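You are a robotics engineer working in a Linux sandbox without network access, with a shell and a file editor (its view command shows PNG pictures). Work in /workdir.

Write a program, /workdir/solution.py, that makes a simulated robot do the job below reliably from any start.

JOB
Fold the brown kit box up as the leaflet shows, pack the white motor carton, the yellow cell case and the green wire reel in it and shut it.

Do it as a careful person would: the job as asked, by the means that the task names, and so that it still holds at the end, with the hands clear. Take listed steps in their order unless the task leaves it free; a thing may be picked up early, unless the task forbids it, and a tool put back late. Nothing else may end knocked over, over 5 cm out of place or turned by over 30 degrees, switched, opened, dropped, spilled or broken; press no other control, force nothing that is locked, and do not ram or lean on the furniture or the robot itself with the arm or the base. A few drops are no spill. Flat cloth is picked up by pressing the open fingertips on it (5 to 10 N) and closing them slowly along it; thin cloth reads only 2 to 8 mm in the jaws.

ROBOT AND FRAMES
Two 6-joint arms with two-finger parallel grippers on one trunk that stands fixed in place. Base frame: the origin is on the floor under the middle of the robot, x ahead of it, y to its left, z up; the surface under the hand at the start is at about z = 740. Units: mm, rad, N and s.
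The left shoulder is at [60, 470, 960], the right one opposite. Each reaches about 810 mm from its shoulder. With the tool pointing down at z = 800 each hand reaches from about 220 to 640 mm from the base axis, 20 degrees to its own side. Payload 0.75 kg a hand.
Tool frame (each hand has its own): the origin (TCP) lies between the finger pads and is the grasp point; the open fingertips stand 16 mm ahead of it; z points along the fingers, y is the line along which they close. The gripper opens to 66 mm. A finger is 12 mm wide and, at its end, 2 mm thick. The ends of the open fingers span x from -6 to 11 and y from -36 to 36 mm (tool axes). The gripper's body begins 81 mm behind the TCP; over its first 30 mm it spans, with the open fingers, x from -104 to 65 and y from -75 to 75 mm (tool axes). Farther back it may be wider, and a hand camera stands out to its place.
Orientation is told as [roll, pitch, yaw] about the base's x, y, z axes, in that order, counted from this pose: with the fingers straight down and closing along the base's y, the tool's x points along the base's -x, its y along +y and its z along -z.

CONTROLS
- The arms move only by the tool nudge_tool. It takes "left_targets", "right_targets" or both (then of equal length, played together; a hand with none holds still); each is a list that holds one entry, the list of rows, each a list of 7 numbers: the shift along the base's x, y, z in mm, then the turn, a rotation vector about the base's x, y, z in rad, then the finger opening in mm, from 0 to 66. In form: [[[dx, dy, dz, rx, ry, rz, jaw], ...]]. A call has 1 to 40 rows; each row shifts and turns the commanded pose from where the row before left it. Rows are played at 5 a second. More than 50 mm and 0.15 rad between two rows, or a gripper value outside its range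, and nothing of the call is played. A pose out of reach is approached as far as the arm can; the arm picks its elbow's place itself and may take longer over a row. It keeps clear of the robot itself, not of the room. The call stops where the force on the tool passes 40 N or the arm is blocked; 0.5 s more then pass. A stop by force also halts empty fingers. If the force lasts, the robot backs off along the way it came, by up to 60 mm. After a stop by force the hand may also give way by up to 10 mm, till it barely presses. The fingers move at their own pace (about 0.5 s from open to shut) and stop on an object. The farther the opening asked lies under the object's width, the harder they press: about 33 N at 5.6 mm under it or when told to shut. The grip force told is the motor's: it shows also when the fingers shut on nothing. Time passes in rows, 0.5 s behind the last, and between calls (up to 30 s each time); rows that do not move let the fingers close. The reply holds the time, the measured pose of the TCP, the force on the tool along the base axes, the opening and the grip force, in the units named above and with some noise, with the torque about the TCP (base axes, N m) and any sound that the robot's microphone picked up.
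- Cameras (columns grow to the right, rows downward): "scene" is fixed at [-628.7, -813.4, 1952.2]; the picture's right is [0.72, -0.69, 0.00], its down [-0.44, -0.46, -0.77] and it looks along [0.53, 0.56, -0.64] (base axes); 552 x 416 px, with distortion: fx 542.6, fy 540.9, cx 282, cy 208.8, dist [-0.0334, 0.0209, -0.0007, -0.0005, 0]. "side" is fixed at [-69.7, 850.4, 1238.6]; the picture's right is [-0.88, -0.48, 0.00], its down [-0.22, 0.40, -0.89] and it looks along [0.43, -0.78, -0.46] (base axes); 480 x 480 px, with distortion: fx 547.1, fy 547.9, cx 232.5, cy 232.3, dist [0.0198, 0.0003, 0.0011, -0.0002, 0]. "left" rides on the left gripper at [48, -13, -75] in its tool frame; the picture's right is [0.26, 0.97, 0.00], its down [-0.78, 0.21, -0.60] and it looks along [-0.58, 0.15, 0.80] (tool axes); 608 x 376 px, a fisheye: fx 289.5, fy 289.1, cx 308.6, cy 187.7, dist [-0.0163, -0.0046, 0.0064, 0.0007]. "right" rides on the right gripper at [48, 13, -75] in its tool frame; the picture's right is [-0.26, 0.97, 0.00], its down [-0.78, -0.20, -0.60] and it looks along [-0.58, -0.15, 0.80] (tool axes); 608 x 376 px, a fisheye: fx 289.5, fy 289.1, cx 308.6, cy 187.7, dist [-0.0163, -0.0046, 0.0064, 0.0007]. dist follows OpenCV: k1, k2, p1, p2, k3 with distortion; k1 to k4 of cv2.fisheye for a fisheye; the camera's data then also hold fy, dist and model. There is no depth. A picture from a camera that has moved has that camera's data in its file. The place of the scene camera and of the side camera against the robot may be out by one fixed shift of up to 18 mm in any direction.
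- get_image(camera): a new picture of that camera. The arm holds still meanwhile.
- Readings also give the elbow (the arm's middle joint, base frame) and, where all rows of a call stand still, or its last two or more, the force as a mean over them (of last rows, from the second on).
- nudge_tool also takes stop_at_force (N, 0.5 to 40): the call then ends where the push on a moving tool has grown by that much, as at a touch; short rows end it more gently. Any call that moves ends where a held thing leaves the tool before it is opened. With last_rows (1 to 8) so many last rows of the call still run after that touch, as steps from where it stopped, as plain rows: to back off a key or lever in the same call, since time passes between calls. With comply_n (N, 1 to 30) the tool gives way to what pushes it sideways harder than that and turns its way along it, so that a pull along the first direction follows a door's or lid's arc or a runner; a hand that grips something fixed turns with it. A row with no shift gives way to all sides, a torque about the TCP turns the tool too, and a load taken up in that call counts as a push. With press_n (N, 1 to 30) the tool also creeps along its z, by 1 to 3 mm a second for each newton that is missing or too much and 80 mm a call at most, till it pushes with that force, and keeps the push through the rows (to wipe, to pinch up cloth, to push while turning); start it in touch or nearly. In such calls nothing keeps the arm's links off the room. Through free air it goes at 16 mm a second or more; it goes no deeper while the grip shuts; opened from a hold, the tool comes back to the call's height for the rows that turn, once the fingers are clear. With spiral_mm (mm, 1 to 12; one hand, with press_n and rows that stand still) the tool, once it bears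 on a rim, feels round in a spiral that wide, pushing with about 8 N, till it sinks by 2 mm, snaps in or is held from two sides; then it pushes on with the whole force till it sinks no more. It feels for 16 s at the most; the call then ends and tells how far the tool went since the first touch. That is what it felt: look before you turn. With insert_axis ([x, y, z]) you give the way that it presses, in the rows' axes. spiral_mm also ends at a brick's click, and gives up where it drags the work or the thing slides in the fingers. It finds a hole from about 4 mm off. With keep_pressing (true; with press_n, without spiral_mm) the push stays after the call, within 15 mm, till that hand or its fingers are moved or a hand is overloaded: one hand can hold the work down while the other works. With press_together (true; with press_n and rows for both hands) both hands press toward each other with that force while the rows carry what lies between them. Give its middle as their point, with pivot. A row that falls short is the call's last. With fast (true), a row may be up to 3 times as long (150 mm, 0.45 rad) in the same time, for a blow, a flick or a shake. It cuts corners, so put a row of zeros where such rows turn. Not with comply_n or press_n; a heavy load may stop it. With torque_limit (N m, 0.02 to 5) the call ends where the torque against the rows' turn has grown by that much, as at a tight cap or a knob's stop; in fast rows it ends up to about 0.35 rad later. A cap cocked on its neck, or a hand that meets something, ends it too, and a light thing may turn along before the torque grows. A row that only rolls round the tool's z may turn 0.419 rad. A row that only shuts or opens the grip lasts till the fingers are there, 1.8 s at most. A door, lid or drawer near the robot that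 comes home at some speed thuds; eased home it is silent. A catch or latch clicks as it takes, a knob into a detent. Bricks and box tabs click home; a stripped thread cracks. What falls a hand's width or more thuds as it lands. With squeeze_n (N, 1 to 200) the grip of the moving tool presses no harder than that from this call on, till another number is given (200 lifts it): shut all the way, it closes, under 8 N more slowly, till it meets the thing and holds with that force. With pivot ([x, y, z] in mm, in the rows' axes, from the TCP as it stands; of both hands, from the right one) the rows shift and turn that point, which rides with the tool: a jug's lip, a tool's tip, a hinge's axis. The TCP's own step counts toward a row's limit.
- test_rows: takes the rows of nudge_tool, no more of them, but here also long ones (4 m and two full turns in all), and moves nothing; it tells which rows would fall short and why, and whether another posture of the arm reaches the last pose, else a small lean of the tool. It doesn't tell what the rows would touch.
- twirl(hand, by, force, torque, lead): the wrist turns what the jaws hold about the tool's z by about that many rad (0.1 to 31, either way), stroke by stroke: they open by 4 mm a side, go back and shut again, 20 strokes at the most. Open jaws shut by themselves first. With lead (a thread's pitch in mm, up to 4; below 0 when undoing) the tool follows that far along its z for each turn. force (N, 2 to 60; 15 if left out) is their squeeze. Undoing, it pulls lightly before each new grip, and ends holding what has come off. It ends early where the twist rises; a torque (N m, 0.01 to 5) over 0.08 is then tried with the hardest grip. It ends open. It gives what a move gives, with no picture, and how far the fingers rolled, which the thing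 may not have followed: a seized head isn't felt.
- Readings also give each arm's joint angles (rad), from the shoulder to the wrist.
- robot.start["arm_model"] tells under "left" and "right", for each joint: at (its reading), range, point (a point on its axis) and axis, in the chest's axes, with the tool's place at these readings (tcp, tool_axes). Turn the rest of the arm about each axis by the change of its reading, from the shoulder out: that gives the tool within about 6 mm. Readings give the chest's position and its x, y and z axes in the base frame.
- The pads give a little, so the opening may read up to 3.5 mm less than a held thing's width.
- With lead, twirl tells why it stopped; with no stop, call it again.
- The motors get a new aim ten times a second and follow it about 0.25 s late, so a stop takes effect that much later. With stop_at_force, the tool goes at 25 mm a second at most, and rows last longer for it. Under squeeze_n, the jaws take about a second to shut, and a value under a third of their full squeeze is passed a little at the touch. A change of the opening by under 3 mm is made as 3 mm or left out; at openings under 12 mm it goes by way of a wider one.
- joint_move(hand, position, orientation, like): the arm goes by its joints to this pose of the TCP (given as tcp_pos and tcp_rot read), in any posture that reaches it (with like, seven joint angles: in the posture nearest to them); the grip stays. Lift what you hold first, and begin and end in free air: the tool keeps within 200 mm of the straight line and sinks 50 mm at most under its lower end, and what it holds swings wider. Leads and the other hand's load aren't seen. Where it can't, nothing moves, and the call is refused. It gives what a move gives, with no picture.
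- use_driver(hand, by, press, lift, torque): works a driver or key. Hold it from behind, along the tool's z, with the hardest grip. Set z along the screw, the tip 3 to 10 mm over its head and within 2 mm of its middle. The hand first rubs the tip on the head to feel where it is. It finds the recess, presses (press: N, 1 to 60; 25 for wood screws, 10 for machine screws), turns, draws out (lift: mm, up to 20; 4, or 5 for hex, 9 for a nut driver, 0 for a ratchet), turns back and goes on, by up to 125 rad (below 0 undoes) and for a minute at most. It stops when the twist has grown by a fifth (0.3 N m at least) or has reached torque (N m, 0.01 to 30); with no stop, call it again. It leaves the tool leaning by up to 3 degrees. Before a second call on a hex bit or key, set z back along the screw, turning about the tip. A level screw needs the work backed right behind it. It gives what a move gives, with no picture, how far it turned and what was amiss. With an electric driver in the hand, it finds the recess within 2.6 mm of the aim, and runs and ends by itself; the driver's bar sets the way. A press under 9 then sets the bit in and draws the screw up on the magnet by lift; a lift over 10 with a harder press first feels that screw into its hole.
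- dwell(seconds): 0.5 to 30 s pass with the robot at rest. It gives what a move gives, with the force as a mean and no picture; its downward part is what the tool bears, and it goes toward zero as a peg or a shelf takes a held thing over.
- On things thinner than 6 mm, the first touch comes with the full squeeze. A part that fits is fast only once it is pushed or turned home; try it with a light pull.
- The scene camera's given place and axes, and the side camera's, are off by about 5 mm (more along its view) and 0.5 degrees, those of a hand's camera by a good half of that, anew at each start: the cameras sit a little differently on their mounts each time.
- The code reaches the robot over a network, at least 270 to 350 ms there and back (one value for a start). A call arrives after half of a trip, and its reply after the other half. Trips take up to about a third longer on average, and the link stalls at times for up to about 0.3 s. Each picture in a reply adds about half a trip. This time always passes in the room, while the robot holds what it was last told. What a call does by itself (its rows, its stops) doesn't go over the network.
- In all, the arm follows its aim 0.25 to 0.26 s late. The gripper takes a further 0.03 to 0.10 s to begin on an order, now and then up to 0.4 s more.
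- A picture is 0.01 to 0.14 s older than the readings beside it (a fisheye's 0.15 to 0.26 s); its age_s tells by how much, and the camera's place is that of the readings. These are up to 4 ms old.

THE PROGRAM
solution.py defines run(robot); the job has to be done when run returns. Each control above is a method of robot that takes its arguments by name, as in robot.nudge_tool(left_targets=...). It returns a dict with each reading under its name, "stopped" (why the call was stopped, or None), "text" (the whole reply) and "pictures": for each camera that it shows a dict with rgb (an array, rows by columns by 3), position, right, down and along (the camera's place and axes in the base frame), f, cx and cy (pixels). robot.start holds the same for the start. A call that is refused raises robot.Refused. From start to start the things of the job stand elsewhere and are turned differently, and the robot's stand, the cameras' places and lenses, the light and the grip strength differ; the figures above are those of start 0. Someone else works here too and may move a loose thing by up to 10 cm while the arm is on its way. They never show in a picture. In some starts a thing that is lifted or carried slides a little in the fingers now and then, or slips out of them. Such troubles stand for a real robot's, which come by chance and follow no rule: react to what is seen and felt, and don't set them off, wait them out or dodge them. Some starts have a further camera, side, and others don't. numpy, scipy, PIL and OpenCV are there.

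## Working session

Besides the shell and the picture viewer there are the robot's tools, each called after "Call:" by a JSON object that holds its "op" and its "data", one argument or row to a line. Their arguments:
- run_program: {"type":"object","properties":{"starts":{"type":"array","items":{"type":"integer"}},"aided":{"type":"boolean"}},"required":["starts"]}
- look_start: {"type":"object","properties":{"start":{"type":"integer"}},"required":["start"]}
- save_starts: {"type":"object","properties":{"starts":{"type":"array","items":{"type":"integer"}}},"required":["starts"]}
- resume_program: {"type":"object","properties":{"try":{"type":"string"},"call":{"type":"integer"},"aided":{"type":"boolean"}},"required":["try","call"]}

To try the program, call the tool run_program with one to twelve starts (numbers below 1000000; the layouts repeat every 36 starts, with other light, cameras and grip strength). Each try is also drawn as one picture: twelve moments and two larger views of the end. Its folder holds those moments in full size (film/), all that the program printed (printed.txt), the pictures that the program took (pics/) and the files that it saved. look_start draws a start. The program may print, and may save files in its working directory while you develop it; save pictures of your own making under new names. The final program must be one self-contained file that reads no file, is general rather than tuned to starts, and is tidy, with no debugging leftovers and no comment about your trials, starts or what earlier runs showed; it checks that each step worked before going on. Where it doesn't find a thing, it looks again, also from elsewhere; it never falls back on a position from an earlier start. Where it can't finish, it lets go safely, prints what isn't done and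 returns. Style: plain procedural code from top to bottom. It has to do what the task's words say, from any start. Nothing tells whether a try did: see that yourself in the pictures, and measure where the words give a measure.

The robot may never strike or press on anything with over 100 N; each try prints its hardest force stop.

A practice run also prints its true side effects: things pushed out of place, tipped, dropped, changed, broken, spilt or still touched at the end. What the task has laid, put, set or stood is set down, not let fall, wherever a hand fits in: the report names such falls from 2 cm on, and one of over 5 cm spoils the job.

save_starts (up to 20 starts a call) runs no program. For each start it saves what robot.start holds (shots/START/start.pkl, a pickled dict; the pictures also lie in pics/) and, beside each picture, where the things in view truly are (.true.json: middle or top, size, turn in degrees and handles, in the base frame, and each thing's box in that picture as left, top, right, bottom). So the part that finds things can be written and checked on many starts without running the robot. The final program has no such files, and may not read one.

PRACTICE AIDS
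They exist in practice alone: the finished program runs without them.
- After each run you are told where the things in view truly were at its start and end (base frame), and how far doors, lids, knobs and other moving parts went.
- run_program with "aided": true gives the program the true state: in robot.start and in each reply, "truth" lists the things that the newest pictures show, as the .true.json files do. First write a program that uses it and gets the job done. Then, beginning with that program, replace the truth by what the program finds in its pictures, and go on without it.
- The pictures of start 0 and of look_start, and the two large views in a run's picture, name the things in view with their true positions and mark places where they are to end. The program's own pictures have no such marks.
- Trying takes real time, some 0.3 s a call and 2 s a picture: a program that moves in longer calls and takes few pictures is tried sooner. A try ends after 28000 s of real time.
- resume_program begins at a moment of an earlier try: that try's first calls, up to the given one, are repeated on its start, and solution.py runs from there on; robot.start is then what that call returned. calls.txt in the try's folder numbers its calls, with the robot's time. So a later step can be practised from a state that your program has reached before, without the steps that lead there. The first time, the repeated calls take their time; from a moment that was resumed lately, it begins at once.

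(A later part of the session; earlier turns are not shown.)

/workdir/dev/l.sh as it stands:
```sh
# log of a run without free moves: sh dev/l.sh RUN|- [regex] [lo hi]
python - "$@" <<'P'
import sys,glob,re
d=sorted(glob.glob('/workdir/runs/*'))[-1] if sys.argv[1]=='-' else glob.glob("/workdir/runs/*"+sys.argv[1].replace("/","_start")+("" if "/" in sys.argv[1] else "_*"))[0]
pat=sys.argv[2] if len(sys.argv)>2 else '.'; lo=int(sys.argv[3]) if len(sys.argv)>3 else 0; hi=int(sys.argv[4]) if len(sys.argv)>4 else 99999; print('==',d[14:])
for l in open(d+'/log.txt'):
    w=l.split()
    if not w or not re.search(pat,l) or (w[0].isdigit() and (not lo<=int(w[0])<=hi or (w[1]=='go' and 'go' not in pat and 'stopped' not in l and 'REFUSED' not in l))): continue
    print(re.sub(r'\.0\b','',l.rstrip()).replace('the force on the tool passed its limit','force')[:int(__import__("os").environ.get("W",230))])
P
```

View /workdir/m.png

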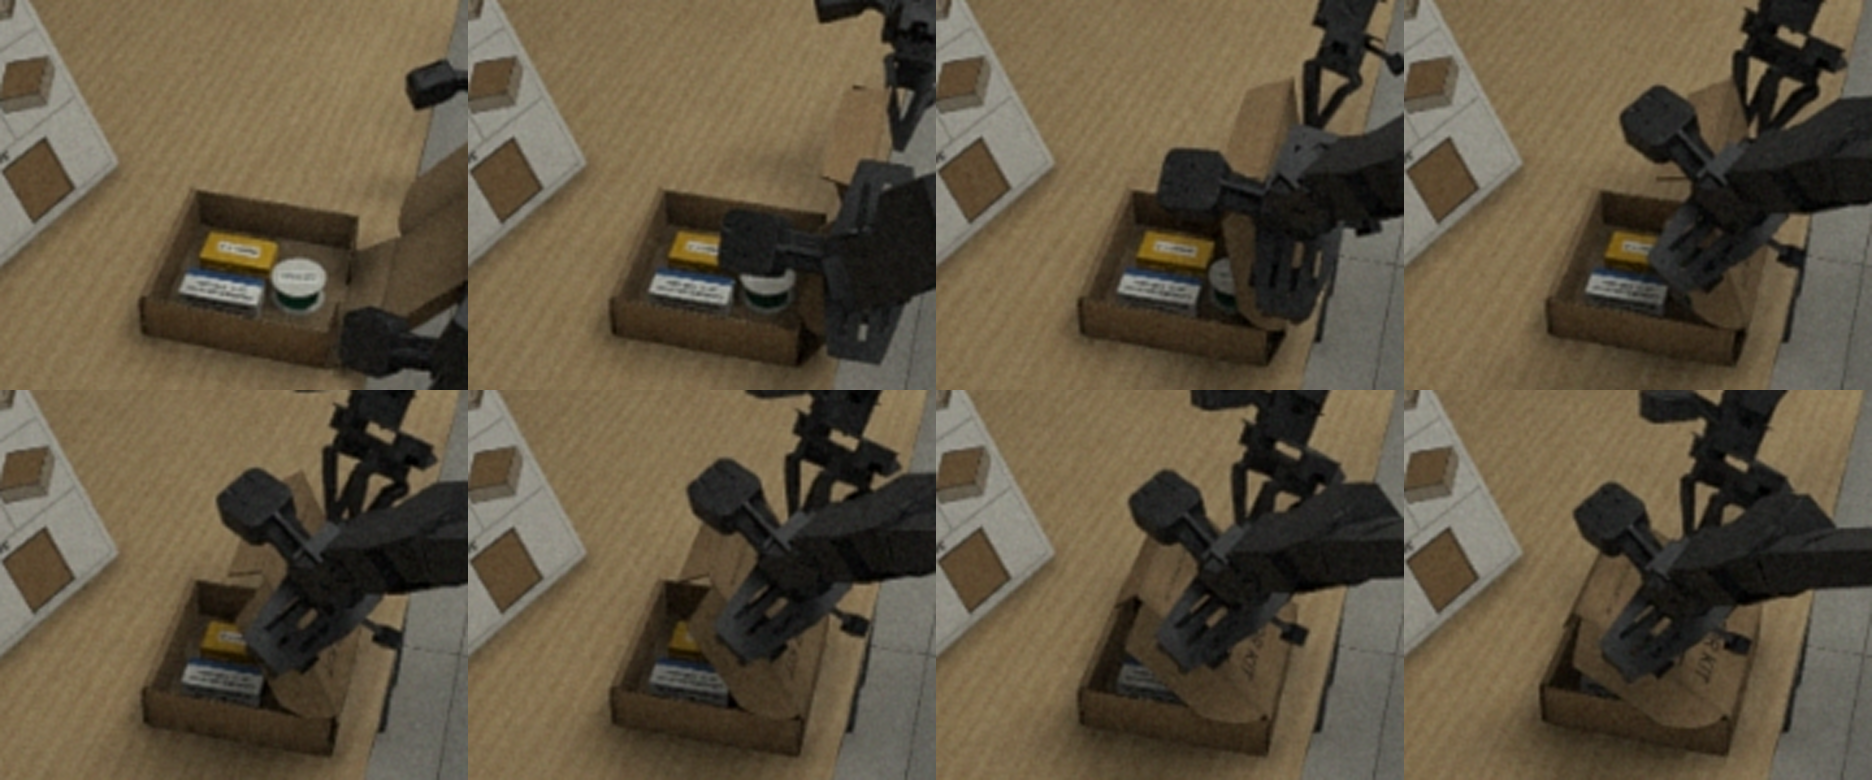

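```bash
cd /workdir; for s in 1 2 3; do W=250 sh dev/l.sh 087/$s 'LOOK|GLANCE|bend_flap|start_flap|ITEM|CAL' 0 330 | grep -vE "^[0-9]+ (LOOK \(\)|ITEM)" | python -c "
import sys,re
for l in sys.stdin:
    l=l.rstrip()
    m=re.match(r'(\d+) LOOK \((.*?)\) (\[.*?\]) err (\[.*?\]) (.*)',l)
    if m:
        names=[n.replace('front ear','fear').replace('back ear','bear') for n in re.findall(r\"'(.*?)'\",m[2])]
        if 'front' in names: names+=['top','inner']
        if 'back' in names: names+=['lid']
        print(m[1],'LOOK',m[3],m[4],' '.join(w for w in m[5].split() if w.split('=')[0] in names))
    elif 'bend_flap' in l and not re.search(r':93[3-5]',l): pass
    elif 'start_flap' in l and ':895' in l.split()[1]: pass
    else: print(re.sub(r' r\[[^]]*\]','',l))
" | cut -c1-130; done; grep -n "follow(" final.py | sed -n 8,16p | cut -c1-60
```

```text
== 087_start1
45 CAL 23 l1.4 r1.2 r1.5 l1.1 l1 l1.3 l0.8 l1.5 l1.3 l1.7 l0.7 l1.8 l2.9 r0.7 r0.4 r1.2 r0.2 r0.5 r0.9 r1 r1 r1.2 r0.9 err [0 -5.8
45 CAL 23 l1.4 r1.2 r1.5 l1.1 l1 l1.3 l0.8 l1.6 l1.3 l1.7 l0.7 l1.8 l2.9 r0.7 r0.4 r1.2 r0.2 r0.5 r0.9 r1 r1 r1.2 r0.9 err [0 -5.8
64 GLANCE right moved [-1 0.4 -0] err [-0.7 0.1 -0.8]
66 start_flap:887 r [100 57.9 3.5] d[-2.9 1.9 -0.3] F[15 5 6] g66
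67 start_flap:890 r [95.8 57.4 14.4] d[-4.4 1.4 -2.1] F[16 3 17] g60.9
68 start_flap:896 r [113.8 56.4 27.6] d[1.1 0.4 -2.3] F[-5 -10 -5] g66
80 LOOK [424.2 65.1 179.4] [0.8 -6.4 -0.7] side+=90/91 fear+=-42/-41 bear+=-42/-41
91 GLANCE left moved [-1.5 1 0.1] err [-0 0.3 -0.8]
93 start_flap:887 l [-102.4 -69.1 3.6] d[0.4 -3.1 -0.5] F[-13 -4 10] g66
94 start_flap:890 l [-100.8 -70.9 14.2] d[-0.7 -4.9 -2.7] F[-17 -3 6] g52.5
95 start_flap:896 l [-111.1 -62.5 29.2] d[1.6 3.5 -1.1] F[-0 -0 -4] g66
107 LOOK [409.2 68.2 180.9] [1.2 -6.1 -0.8] side-=93/92 fear-=-40/-41 bear-=-41/0?
121 LOOK [409.6 68.3 180.9] [1.6 -6.2 -1] fear+=90/88
135 LOOK [411.3 68.1 180.6] [1.1 -6.4 -0.9] fear-=90/88
149 LOOK [411.7 67.7 180.6] [1.4 -6 -0.9] bear+=87/87
163 LOOK [413.5 66.7 180.8] [1.2 -6 -0.9] bear-=88/0?
167 GLANCE left moved [-1 0.6 -0.1] err [0.6 0.7 -1]
169 start_flap:887 l [2.3 -162.1 3.1] d[2.3 -0 -0.4] F[4 -19 2] g64.3
170 start_flap:890 l [2.6 -156.9 18.3] d[2.6 -0.6 -3.1] F[5 -21 18] g54.1
171 start_flap:896 l [-0.2 -170.5 32.2] d[-0.2 1 0.5] F[-6 5 -4] g66
190 LOOK [414.9 67.2 180] [1.2 -6.2 -0.8] front=92/89 top=85/93 inner=96/86
201 GLANCE right moved [0.4 1 -0.2] err [2.7 0.4 -1]
203 start_flap:887 r [85.6 280.4 4.3] d[-8.5 4.4 1] F[12 4 1] g58.5
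204 start_flap:890 r [76.5 281.3 10.9] d[-15.3 5.3 -3.9] F[8 2 9] g42.1
212 LOOK [398.3 156.9 183.2] [2.7 -6.4 -1] wing+=6/5
216 GLANCE right moved [0.2 1.1 -0.1] err [3 0.6 -1.1]
218 start_flap:887 r [87.5 277.1 4.3] d[-6.6 1.1 0.9] F[13 0 4] g57.9
219 start_flap:890 r [87.2 277.8 12.2] d[-4.6 1.8 -2.6] F[19 4 18] g48.3
220 start_flap:896 r [101.8 277.1 30.1] d[-2.2 1.1 0.8] F[-3 -4 -4] g62.5
231 LOOK [392 159.4 185.5] [2.1 -6.2 -1] wing+=49/48
242 GLANCE right moved [-1 1 0.3] err [0.7 0.7 -0.5]
244 start_flap:887 r [-93.3 278.4 3.2] d[0.8 2.4 -0.3] F[-9 5 8] g58.9
245 start_flap:890 r [-91.2 278 13.9] d[0.6 2 -1.1] F[-21 -3 8] g50.1
246 start_flap:896 r [-102.5 275.9 29.6] d[1.5 -0.1 0.2] F[1 -0 -4] g62.7
257 LOOK [405.8 150.9 179.9] [2.2 -6.6 -1] wing-=54/54
261 GLANCE right moved [-1.2 0.8 0.5] err [1 0.7 -0.6]
263 start_flap:887 r [-26.8 322.9 3.4] d[1.2 -2.6 0.2] F[0 15 1] g58.2
264 start_flap:890 r [-27 322.4 12.8] d[1 -0.8 -1.9] F[1 19 16] g49.4
265 start_flap:896 r [-27.7 334.6 30.8] d[0.3 -0.8 1.6] F[-7 -6 -4] g61.9
277 LOOK [405.8 151.4 180.2] [2.4 -6 -1.1] flap=96/97
298 LOOK [412 61.5 181.3] [0.7 -8.6 -1.1] back=40/38 lid=15/17
== 087_start2
45 CAL 23 l1.7 r1 r1.5 l0.5 l1.3 l1.6 l0.6 l1.6 l1.1 l1.9 l0.8 l2.2 l1.7 r0.5 r0.6 r0.3 r0.9 r0.8 r0.8 r0.7 r1.3 r0.8 r1.1 err [-0
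45 CAL 23 l1.7 r1 r1.6 l0.5 l1.3 l1.6 l0.6 l1.6 l1.1 l1.9 l0.7 l2.3 l1.7 r0.5 r0.6 r0.3 r0.9 r0.8 r0.8 r0.7 r1.2 r0.8 r1.1 err [-0
98 GLANCE right moved [-0.4 0.1 -0.1] err [-0.4 0.8 -0.9]
100 start_flap:887 r [100.9 56.7 3.8] d[-1.9 0.7 0.1] F[15 -0 14] g66
101 start_flap:890 r [96.4 57 14.1] d[-3.8 1 -2.5] F[20 9 18] g63
102 start_flap:896 r [113.5 57.2 26.8] d[0.8 1.2 -3.1] F[-4 -7 -4] g66
114 LOOK [422.5 66.3 180.6] [-0.6 -5.4 -0.9] side+=93/92 fear+=-41/-40 bear+=-40/-40
118 GLANCE left moved [-1.1 1.1 -0.1] err [-0.7 1.2 -0.8]
120 start_flap:887 l [-102.4 -69.4 2.6] d[0.4 -3.4 -1.5] F[-15 -1 9] g66
121 start_flap:890 l [-100.4 -69.7 15.4] d[-0.2 -3.7 -1.5] F[-19 0 6] g57
122 start_flap:896 l [-113.2 -65 34.6] d[-0.6 1 4.4] F[1 -0 -4] g65.8
134 LOOK [420.4 67.5 181.4] [-0.1 -5 -0.9] side-=92/0? fear-=-40/-40 bear-=-39/0?
148 LOOK [422.3 67.6 181] [0 -5.2 -0.8] fear+=89/88
169 LOOK [410.5 65.6 181] [-0.2 -5.3 -0.9] fear-=89/88
183 LOOK [409.9 63.4 180.6] [-0 -5.5 -0.9] bear+=88/88
197 LOOK [410 62.4 180.5] [-0.3 -5.2 -0.9] bear-=88/88
201 GLANCE left moved [-0.5 0.8 -0.1] err [0.1 1.1 -1]
203 start_flap:887 l [3.6 -160.4 2.8] d[3.6 1.7 -0.6] F[2 -15 1] g64.3
204 start_flap:890 l [4.9 -158.7 17.5] d[4.9 -2.4 -3.9] F[3 -21 15] g50.9
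205 start_flap:896 l [3 -172.4 34.1] d[3 -0.9 2.4] F[-3 2 -5] g66
226 LOOK [411.8 62.5 180] [-0.1 -5.2 -0.9] front=91/89 top=87/92 inner=93/88
237 GLANCE right moved [1.2 0.9 -0.3] err [3.6 0.6 -1.2]
239 start_flap:887 r [87 281.6 3.7] d[-7.1 5.6 0.4] F[11 2 1] g58.7
240 start_flap:890 r [78 282.5 10.3] d[-13.8 6.5 -4.5] F[8 2 8] g41
248 LOOK [399.6 156.2 183.1] [1 -5.5 -0.9] wing+=6/5
252 GLANCE right moved [1.4 1 -0.3] err [3.3 0.7 -1.2]
254 start_flap:887 r [107.1 278.8 1.7] d[13 2.8 -1.6] F[2 2 9] g56.2 stopped in row 12 (right hand): force at 40 N (the readin
262 LOOK [400.8 158.5 183.6] [1.1 -5.2 -1.1] wing+=6/5
266 GLANCE right moved [1.4 0.2 -0.2] err [3 0.9 -1.2]
268 start_flap:887 r [87.4 281 2.9] d[-6.7 5 -0.4] F[13 6 1] g57.6
269 start_flap:890 r [87.9 280.1 12.2] d[-3.9 4.1 -2.7] F[18 6 14] g45.8
270 start_flap:896 r [102.4 275.1 31.4] d[-1.6 -0.9 2.2] F[-5 -5 -4] g62
281 LOOK [395.1 157.7 186.2] [1.1 -5.2 -0.9] wing+=48/47
292 GLANCE right moved [0.9 -0.3 -0.1] err [1.8 0.5 -0.9]
294 start_flap:887 r [-93.1 277.5 3] d[0.9 1.5 -0.5] F[-6 7 8] g58.7
295 start_flap:890 r [-91.7 278 13.5] d[0.2 2 -1.6] F[-19 -3 8] g49.1
296 start_flap:896 r [-105.4 275.2 28.6] d[-1.5 -0.8 -0.8] F[0 0 -5] g62.9
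307 LOOK [405 149.4 179.8] [0.9 -5.4 -1.1] wing-=56/54
311 GLANCE right moved [-0.2 0 0.2] err [1.1 0.7 -0.8]
313 start_flap:887 r [-26.9 323.6 2.9] d[1.1 -1.8 -0.2] F[2 17 1] g58.3
314 start_flap:890 r [-27.1 321.7 12.6] d[0.9 -1.5 -2.1] F[4 20 16] g51.4
315 start_flap:896 r [-27.8 333.4 30.7] d[0.2 -2 1.5] F[-6 -7 -4] g61.8
327 LOOK [404.7 148.8 179.8] [1.4 -5.1 -0.9] flap=95/97
== 087_start3
47 CAL 24 l1.2 r1.4 l0.5 l0.8 l2.2 l0.7 l1.3 l0.7 l0.9 l1.4 l0.4 l1.5 r1.3 r1.2 r0.6 r1 r1.4 r1 r0.8 r1 r1.4 err [-8.1 -3 0.1]
47 CAL 24 l1.2 r1.4 r2.2 l0.6 l0.7 l2.3 l0.7 l1.4 l0.7 l0.9 l1.4 l0.4 l1.6 r1.1 r1.2 r0.6 r1 r1.4 r0.9 r0.9 r1 r0.8 r1.4 err [-8.4
83 GLANCE right moved [-0.7 0.2 0.1] err [0.4 0.4 -0]
85 start_flap:887 r [97.2 60.2 -0.7] d[-5.6 4.2 -4.4] F[11 -1 2] g65.9
86 start_flap:890 r [95.4 61.1 13.2] d[-4.8 5.1 -3.3] F[17 9 18] g57.4
87 start_flap:896 r [113.6 55.8 30.7] d[0.9 -0.2 0.8] F[-7 -12 -4] g65.9
99 LOOK [428.4 64.7 180.1] [-6.6 -3.5 -0.3] side+=93/93 fear+=-43/-41 bear+=-41/-42
103 GLANCE left moved [-2.1 0.2 0.3] err [-0.3 0.3 -0]
105 start_flap:887 l [-102.6 -68.6 2.8] d[0.3 -2.6 -1.3] F[-26 3 11] g66
106 start_flap:890 l [-101 -70 12.4] d[-0.8 -4 -4.5] F[-18 1 8] g53.8
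107 start_flap:896 l [-112.2 -66.2 27] d[0.5 -0.2 -3.2] F[0 -1 -4] g65.7
119 LOOK [425.9 65.9 180.9] [-6.7 -3.4 -0.2] side-=92/0? fear-=-40/-40 bear-=-40/0?
133 LOOK [427.3 66.3 180.6] [-6 -3.5 -0.3] fear+=88/88
147 LOOK [429 66.4 180.3] [-6 -3.5 -0.3] fear-=89/88
168 LOOK [415 62.4 180.1] [-6.4 -3.5 -0.3] bear+=87/88
182 LOOK [416 61.4 180] [-6.2 -3.6 -0.4] bear-=88/-40?
186 GLANCE left moved [-1.5 0.4 0.2] err [0.8 0.9 -0.1]
188 start_flap:887 l [1 -159.7 2.6] d[1 2.4 -0.8] F[2 -16 3] g64.4
189 start_flap:890 l [2.1 -157.7 16.7] d[2.1 -1.3 -4.6] F[5 -22 16] g50.4
190 start_flap:896 l [-0.8 -170.3 32.6] d[-0.8 1.3 1] F[-7 6 -4] g65.7
210 LOOK [418.9 61.6 180.6] [-5.9 -4.2 -0.5] front=90/89 top=90/89 inner=92/90
221 GLANCE right moved [-0 0.9 0] err [2.6 0.9 -0.4]
223 start_flap:887 r [86.4 281.1 -0] d[-7.7 5.1 -3.3] F[11 3 -0] g58.9
224 start_flap:890 r [87.4 281.2 11.7] d[-4.4 5.2 -3.1] F[18 6 17] g47.7
225 start_flap:896 r [101.8 274.1 30.9] d[-2.1 -1.9 1.6] F[-6 -6 -4] g62.4
236 LOOK [401.9 154.3 183.1] [-6 -4.2 -0.4] wing+=50/49
240 GLANCE right moved [-1.3 0.3 0.3] err [1 -0.6 -0.1]
242 start_flap:887 r [-92.6 279.2 2.7] d[1.5 3.2 -0.8] F[-12 4 10] g59.4
243 start_flap:890 r [-92.5 279.4 11.5] d[-0.7 3.4 -3.5] F[-18 0 10] g47.5
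244 start_flap:896 r [-101.5 275.9 25.9] d[2.5 -0.1 -3.5] F[1 1 -4] g62.2
255 LOOK [404.5 154.1 182.1] [-6.1 -3.9 -0.4] wing-=54/54
259 GLANCE right moved [-2.3 -1 0.5] err [-0.2 -0.8 0]
261 start_flap:887 r [-26 322.1 2.5] d[2 -3.3 -0.7] F[7 18 -0] g58
262 start_flap:890 r [-26.6 324.9 11] d[1.4 1.7 -3.6] F[4 20 14] g44.9
263 start_flap:896 r [-27.9 336.6 32.2] d[0.1 1.3 3] F[-7 -5 -4] g62.2
275 LOOK [404.4 154.3 182.1] [-6.5 -3.5 -0.4] flap=94/97
296 LOOK [419.7 65.1 181.1] [-5.9 -5.6 -0.4] back=38/38 lid=17/17
887:    follow({hand: [at(-6, 9, rise, 0, down) for rise, do
890:    follow({hand: [at(roll, 0, 0, 10, down) for roll, do
896:    follow({hand: [at(most * (1 + 2 * share) / 3, 0, 0, 
932:    follow({hand: [at(first, *key) for key in approach]
939:    follow({hand: [at(angle, 0, (angle - back) / (peak -
956:    follow({hand: [at(found, 56, z) for z in (55, 42, 30
959:    follow({hand: [at(angle, 0) for angle in np.r_[np.li
962:    follow({hand: [at(angle, 0) for angle in np.linspace
991:    follow({'left': [at(*key) for key in [(-118, 6, 31, 
```

```bash
cd /workdir; wc src/*.py; cat src/p1_head.py src/p2_move.py
```

```text
  143   934  6010 src/p1_head.py
  142   941  7064 src/p2_move.py
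  289  2118 16218 src/p3_see.py
   55   438  3061 src/p4_find.py
  180  1223  9555 src/p5_look.py
  262  2157 14174 src/p6_fold.py
  188  1339  9293 src/p7_pack.py
   81   340  2901 src/p8_run.py
 1340  9490 68276 total
"""Fold the kit box, pack the motor carton, the cell case and the wire reel in it, and shut it.

Lengths are in mm, forces in N and the box's angles in degrees. The box frame has its origin under the middle of the
box's bottom, +Y toward the lid and z up from the table. The hand cameras do all the looking.
"""
import cv2
import numpy as np
from scipy.optimize import least_squares
from scipy.spatial.transform import Rotation

TABLE = 740.0
SIDE = {'left': 1, 'right': -1}
OTHER = {'left': 'right', 'right': 'left'}
TIP = np.array([3.0, 0.0, 16.0])                        # midway between the fingertips, in the tool frame
JOINT_LOW = np.array([-3.04, -1.80, 0.05, -3.04, -1.82, -3.04])
JOINT_HIGH = np.array([3.02, 1.19, 3.07, 3.02, 2.16, 3.02])
DEAD_BAND = np.array([3, 23, 9, 1.5, 5, 3.5]) / 1000    # rad by which friction lets a joint trail its command
SAG = np.array([0, 3.1, 1.0, 10, 6, 5]) / 1000          # rad for each N m of the arm's weight
STIFFNESS = np.array([130, 200, 600, 36, 100, 25.0])    # N m for each rad

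LINK = {}       # the robot, its last reply, and whether left and right are swapped for a box that lies end for end
ARM = {}        # for each hand: its commanded pose, its aim and its calibration
BOX = {}        # the box's place (x, y, yaw) and the angle of each crease
ITEM = {}       # for each item on the table: x, y, yaw


class Trouble(Exception):
    """A step did not work."""


# ---------------------------------------------------------------- geometry and kinematics

def turn(axis, degrees):
    c, s = np.cos(np.radians(degrees)), np.sin(np.radians(degrees))
    return np.array({'x': [[1, 0, 0], [0, c, -s], [0, s, c]], 'y': [[c, 0, s], [0, 1, 0], [-s, 0, c]],
                     'z': [[c, -s, 0], [s, c, 0], [0, 0, 1]]}[axis])


def rotation(vector):
    return cv2.Rodrigues(np.asarray(vector, float))[0]


def rotvec(matrix):
    return Rotation.from_matrix(matrix).as_rotvec()


def unit(v):
    return np.asarray(v, float) / (np.linalg.norm(v, axis=-1, keepdims=True) + 1e-9)


def heading(degrees):
    return np.array([np.cos(np.radians(degrees)), np.sin(np.radians(degrees))])


def wrapped(degrees):
    return (degrees + 180) % 360 - 180


def lean(toward, tilt, roll=0):
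    """Fingers down, tilted toward a heading. At roll 0 they close across it and the camera looks along it."""
    return turn('z', toward) @ turn('y', 180 - tilt) @ turn('z', roll)


def between(keys, steps):
    """Rows that lead through the given keys, so many steps from each to the next."""
    keys = np.array(keys, float)
    times = np.linspace(0, len(keys) - 1, (len(keys) - 1) * steps + 1)[1:]
    return np.array([np.interp(times, np.arange(len(keys)), column) for column in keys.T]).T


def shoulder(hand):
    return np.array([60.0, 470.0 * SIDE[hand], 960.0])


def chain(hand, q):
    """The TCP, the tool's axes, and a point and an axis for each joint."""
    s, d = -SIDE[hand], np.degrees(q)
    base = turn('z', s * d[0])
    upper = base @ turn('y', d[1])
    fore = upper @ turn('y', d[2])
    twist = fore @ turn('z', s * d[3])
    tool = twist @ turn('y', d[4]) @ turn('z', s * d[5])
    elbow = shoulder(hand) + upper @ [60, 0, 300]
    wrist = elbow + fore @ [0, 0, 300]
    points = np.array([shoulder(hand), shoulder(hand), elbow, wrist, wrist, wrist])
    axes = np.array([s * base[:, 2], base[:, 1], base[:, 1], s * fore[:, 2], twist[:, 1], s * tool[:, 2]])
    return wrist + 199.7 * tool[:, 2], tool, points, axes


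def forward(hand, q):
    return chain(hand, q)[:2]


def inverse(hand, tcp, axes, like=None):
    """Joint angles for a pose of the TCP, or None out of reach."""
    s, upper, bend = -SIDE[hand], np.hypot(60, 300), np.arctan2(60, 300)
    wrist = tcp - 199.7 * axes[:, 2] - shoulder(hand)
    far = np.linalg.norm(wrist)
    at_shoulder = (far ** 2 + upper ** 2 - 300 ** 2) / (2 * far * upper)
    at_elbow = (far ** 2 - upper ** 2 - 300 ** 2) / (2 * upper * 300)
    if max(abs(at_shoulder), abs(at_elbow)) > 1:
        return None
    q1 = np.arctan2(wrist[1], wrist[0])
    q2 = np.arctan2(np.hypot(*wrist[:2]), wrist[2]) - np.arccos(at_shoulder) - bend
    q3 = np.arccos(at_elbow) + bend
    m = (turn('z', np.degrees(q1)) @ turn('y', np.degrees(q2 + q3))).T @ axes
    q = np.array([s * q1, q2, q3, s * np.arctan2(m[1, 2], m[0, 2]), np.arccos(np.clip(m[2, 2], -1, 1)),
                  s * np.arctan2(m[2, 1], -m[2, 0])])
    flipped = np.r_[q[:3], q[3] - np.copysign(np.pi, q[3]), -q[4], q[5] - np.copysign(np.pi, q[5])]
    return flipped if like is not None and np.abs(flipped - like).sum() < np.abs(q - like).sum() else q


def joint_torques(hand, q, force, at):
    """Torques that a force at a point of the tool takes."""
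    tcp, tool, points, axes = chain(hand, q)
    return (np.cross(tcp + tool @ at - points, force) * axes).sum(1) / 1000


def droop(hand, q):
    """How far the arm's own weight turns each joint."""
    _, tool, points, axes = chain(hand, q)
    links = (((points[1] + points[2]) / 2, 0.8, 2), ((points[2] + points[3]) / 2, 0.9, 3),
             (points[3] + 110 * tool[:, 2] - 12 * tool[:, 0], 1.1, 6))
    return SAG * sum((np.cross(middle - points, [0, 0, -9.81 * mass]) * axes).sum(1) * (np.arange(6) < bearers)
                     for middle, mass, bearers in links) / 1000


def comfortable(hand, tip, axes):
    """Whether the arm takes this pose well clear of its limits and of a straight wrist."""
    q = inverse(hand, tip - axes @ TIP, axes)
    return q is not None and q[1] < 1.15 and q[2] > 0.42 and abs(q[3]) < 1.7 and 0.3 < q[4] < 2.05 and abs(q[5]) < 2.9


def eased(hand, tip, axes):
    """The pose, leant away from the shoulder as far as the reach needs."""
    across = np.cross(unit((tip - shoulder(hand)) * [1, 1, 0]), [0, 0, 1])
    for tilt in np.radians(np.arange(45)):
        leant = rotation(across * tilt) @ axes
        q = inverse(hand, tip - leant @ TIP, leant)
        if q is not None and q[1] < 1.09 and q[2] > 0.62:
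            break
    return tip, leant


# ---------------------------------------------------------------- moving the arms

def real(hand):
    return hand if LINK['mirror'] > 0 else OTHER[hand]


def joints(hand):
    return np.delete(np.array(LINK['reply'][real(hand) + '_joint angles'], float), 2)


def gap(hand):
    return float(np.clip(LINK['reply'][real(hand) + '_finger_gap'], 0, 66))


def tip_pose(hand, q):
    tcp, axes = forward(hand, q + ARM[hand]['calibration'][:6])
    return tcp + axes @ TIP, axes


def aim(hand):
    return tip_pose(hand, ARM[hand]['q'])


def reset_command(hand):
    """After a stop the robot commands the pose it stands in; the next free move corrects what is left."""
    q = joints(hand)
    ARM[hand].update(q=q, command=forward(hand, q - ARM[hand]['trim'] - droop(hand, q)), lost=True)


def take_over(mirror):
    """Starts afresh. With mirror -1 the program works in the room's mirror image, with the hands swapped."""
    LINK['mirror'] = mirror
    for hand in SIDE:
        ARM[hand] = {'calibration': np.zeros(12), 'trim': np.zeros(6), 'way': np.zeros(6), 'push': np.zeros(3),
                     'jaw': 66, 'brightest': -9, 'load': None}
        reset_command(hand)


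def command_row(hand, tip, axes, jaw, push=(0, 0, 0), at=TIP):
    """A row that brings the fingertips truly there and pushes so at a point of the tool, for all the arm's give."""
    arm, push = ARM[hand], np.array(push, float)
    offsets = arm['calibration'][:6]
    q = inverse(hand, tip - axes @ TIP, axes, arm['q'] + offsets)
    if q is None or (q - offsets < JOINT_LOW).any() or (q - offsets > JOINT_HIGH).any():
        raise Trouble(f'the {real(hand)} hand cannot reach the place')
    step = q - offsets - arm['q'] + 0.25 * joint_torques(hand, q, push - arm['push'], at) / STIFFNESS
    moved = np.clip(np.abs(step) / 0.0015, 0, 1)
    way = (1 - moved) * arm['way'] + moved * np.sign(step)
    arm.update(q=q - offsets, way=way, push=push, jaw=jaw, last=(tip, axes, jaw, push, at))
    if push[2] < -9:    # a firm press has to outweigh the shoulder's friction while that joint lifts
        push = push + [0, 0, 800 * min(0, way[1]) * STIFFNESS[1] * DEAD_BAND[1] / np.hypot(*(tip - shoulder(hand))[:2])]
    lead = DEAD_BAND * way + joint_torques(hand, q, push, at) / STIFFNESS - arm['trim'] - droop(hand, arm['q'])
    (old_tcp, old_axes), (tcp, tool) = arm['command'], forward(hand, arm['q'] + lead)
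    shift, spin = tcp - old_tcp, rotvec(tool @ old_axes.T)
    shift, spin = unit(shift) * min(np.linalg.norm(shift), 49), unit(spin) * min(np.linalg.norm(spin), 0.148)
    arm['command'] = old_tcp + shift, rotation(spin) @ old_axes
    m = LINK['mirror']
    return np.r_[shift * [1, m, 1], spin * [m, 1, m], jaw].tolist()


def follow(paths, **options):
    """Plays each hand's path of (tip, axes, jaw[, push[, at]]); a shorter path holds its end."""
    count = max(len(path) for path in paths.values())
    paths = {hand: (path + path[-1:] * count)[:count] for hand, path in paths.items()}
    for start in range(0, count, 40):
        kept = {hand: dict(ARM[hand]) for hand in paths}
        try:
            rows = {real(hand) + '_targets': [[command_row(hand, *pose) for pose in path[start:start + 40]]]
                    for hand, path in paths.items()}
            reply = LINK['reply'] = LINK['robot'].nudge_tool(**rows, **options)
        except (Trouble, LINK['robot'].Refused) as why:
            ARM.update(kept)
            raise Trouble(str(why)) from None
        LINK['heard'] += reply['text']
        stop = reply['stopped'] or ('out of reach' in reply['text'] and 'a pose was out of reach')
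        if stop:
            for hand in SIDE:
                reset_command(hand)
            if 'left the tool' not in stop:
                raise Trouble(stop)
            played = start + int(stop.split('row ')[1].split()[0])
            return follow({hand: paths[hand][min(played, count - 1):] if hand in paths else [ARM[hand]['last']]
                           for hand in SIDE}, **options)


def straight(start, end, jaw, twist=0.1):
    shift, spin = end[0] - start[0], rotvec(end[1] @ start[1].T)
    count = int(max(np.linalg.norm(shift) / 35, np.linalg.norm(spin) / twist)) + 1
    return [(start[0] + shift * k, rotation(spin * k) @ start[1], jaw) for k in np.arange(1, count + 1) / count]


def swing(hand, start, end, jaw):
    """A free path whose turn follows the joints, so that the wrist never wraps round."""
    first = inverse(hand, start[0] - start[1] @ TIP, start[1], ARM[hand]['q'])
    last = inverse(hand, end[0] - end[1] @ TIP, end[1])
    if first is None or last is None:
        raise Trouble(f'the {real(hand)} hand cannot reach the place')
    poses = [forward(hand, first + (last - first) * k)[1] for k in np.linspace(0, 1, 9)]
    spin = sum(np.linalg.norm(rotvec(a @ b.T)) for a, b in zip(poses, poses[1:]))
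    count = int(max(np.linalg.norm(end[0] - start[0]) / 35, spin / 0.11)) + 1
    return [(start[0] + (end[0] - start[0]) * k, forward(hand, first + (last - first) * k)[1], jaw)
            for k in np.arange(1, count + 1) / count]


def travel(goals, height=845):
    """Takes each hand up, over and down to its (tip, axes, jaw), and learns from how it comes to rest."""
    paths, before = {}, {hand: joints(hand) for hand in goals}
    for hand, (tip, axes, jaw, *_) in goals.items():
        here = aim(hand)
        above = eased(hand, np.r_[here[0][:2], max(here[0][2], height)], here[1])
        over = eased(hand, np.r_[tip[:2], max(tip[2], height)], axes)
        path = straight(here, above, ARM[hand]['jaw']) + swing(hand, above, over, jaw) + straight(over, (tip, axes), jaw)
        path = [here] + [(*eased(hand, *step[:2]), step[2]) for step in path[:-1]] + path[-1:] * 2
        paths[hand] = [step for a, b in zip(path, path[1:]) for step in straight(a, b, b[2], 0.135)]
    follow(paths)
    for hand in goals:
        arm, q = ARM[hand], joints(hand)
        if arm.pop('lost', False):
            (tcp, axes), (wanted, wanted_axes) = forward(hand, q), forward(hand, arm['q'])
            arm['command'] = arm['command'][0] + tcp - wanted, axes @ wanted_axes.T @ arm['command'][1]
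        else:
            telling = (np.abs(arm['way']) > 0.9) & (np.abs(q - before[hand]) > 0.001)
            arm['trim'] = arm['trim'] + 0.8 * np.clip(q - arm['q'], -0.008, 0.008) * telling


def lift(hand, rise=60, jaw=None):
    tip, axes = aim(hand)
    jaw = ARM[hand]['jaw'] if jaw is None else jaw
    follow({hand: [(*eased(hand, tip + [0, 0, z], axes), jaw) for z in (0, 0, 6, rise / 3 + 4, rise * 2 / 3, rise)]})


def watching(hand, spot, toward, tilt, distance, roll=0):
    """The hand's pose from which its camera sees a spot of the table in the part that the open fingers leave free."""
    axes = lean(toward, tilt, roll)
    eye = np.r_[spot[:2], TABLE] - axes @ turn('y', -14) @ [0, 0, distance]
    return (*eased(hand, eye + axes @ (TIP - [48, 0, -75]), axes), 66)


def take_picture(hand):
    return make_view(hand, LINK['robot'].get_image(camera=real(hand))['pictures'][real(hand)])
```

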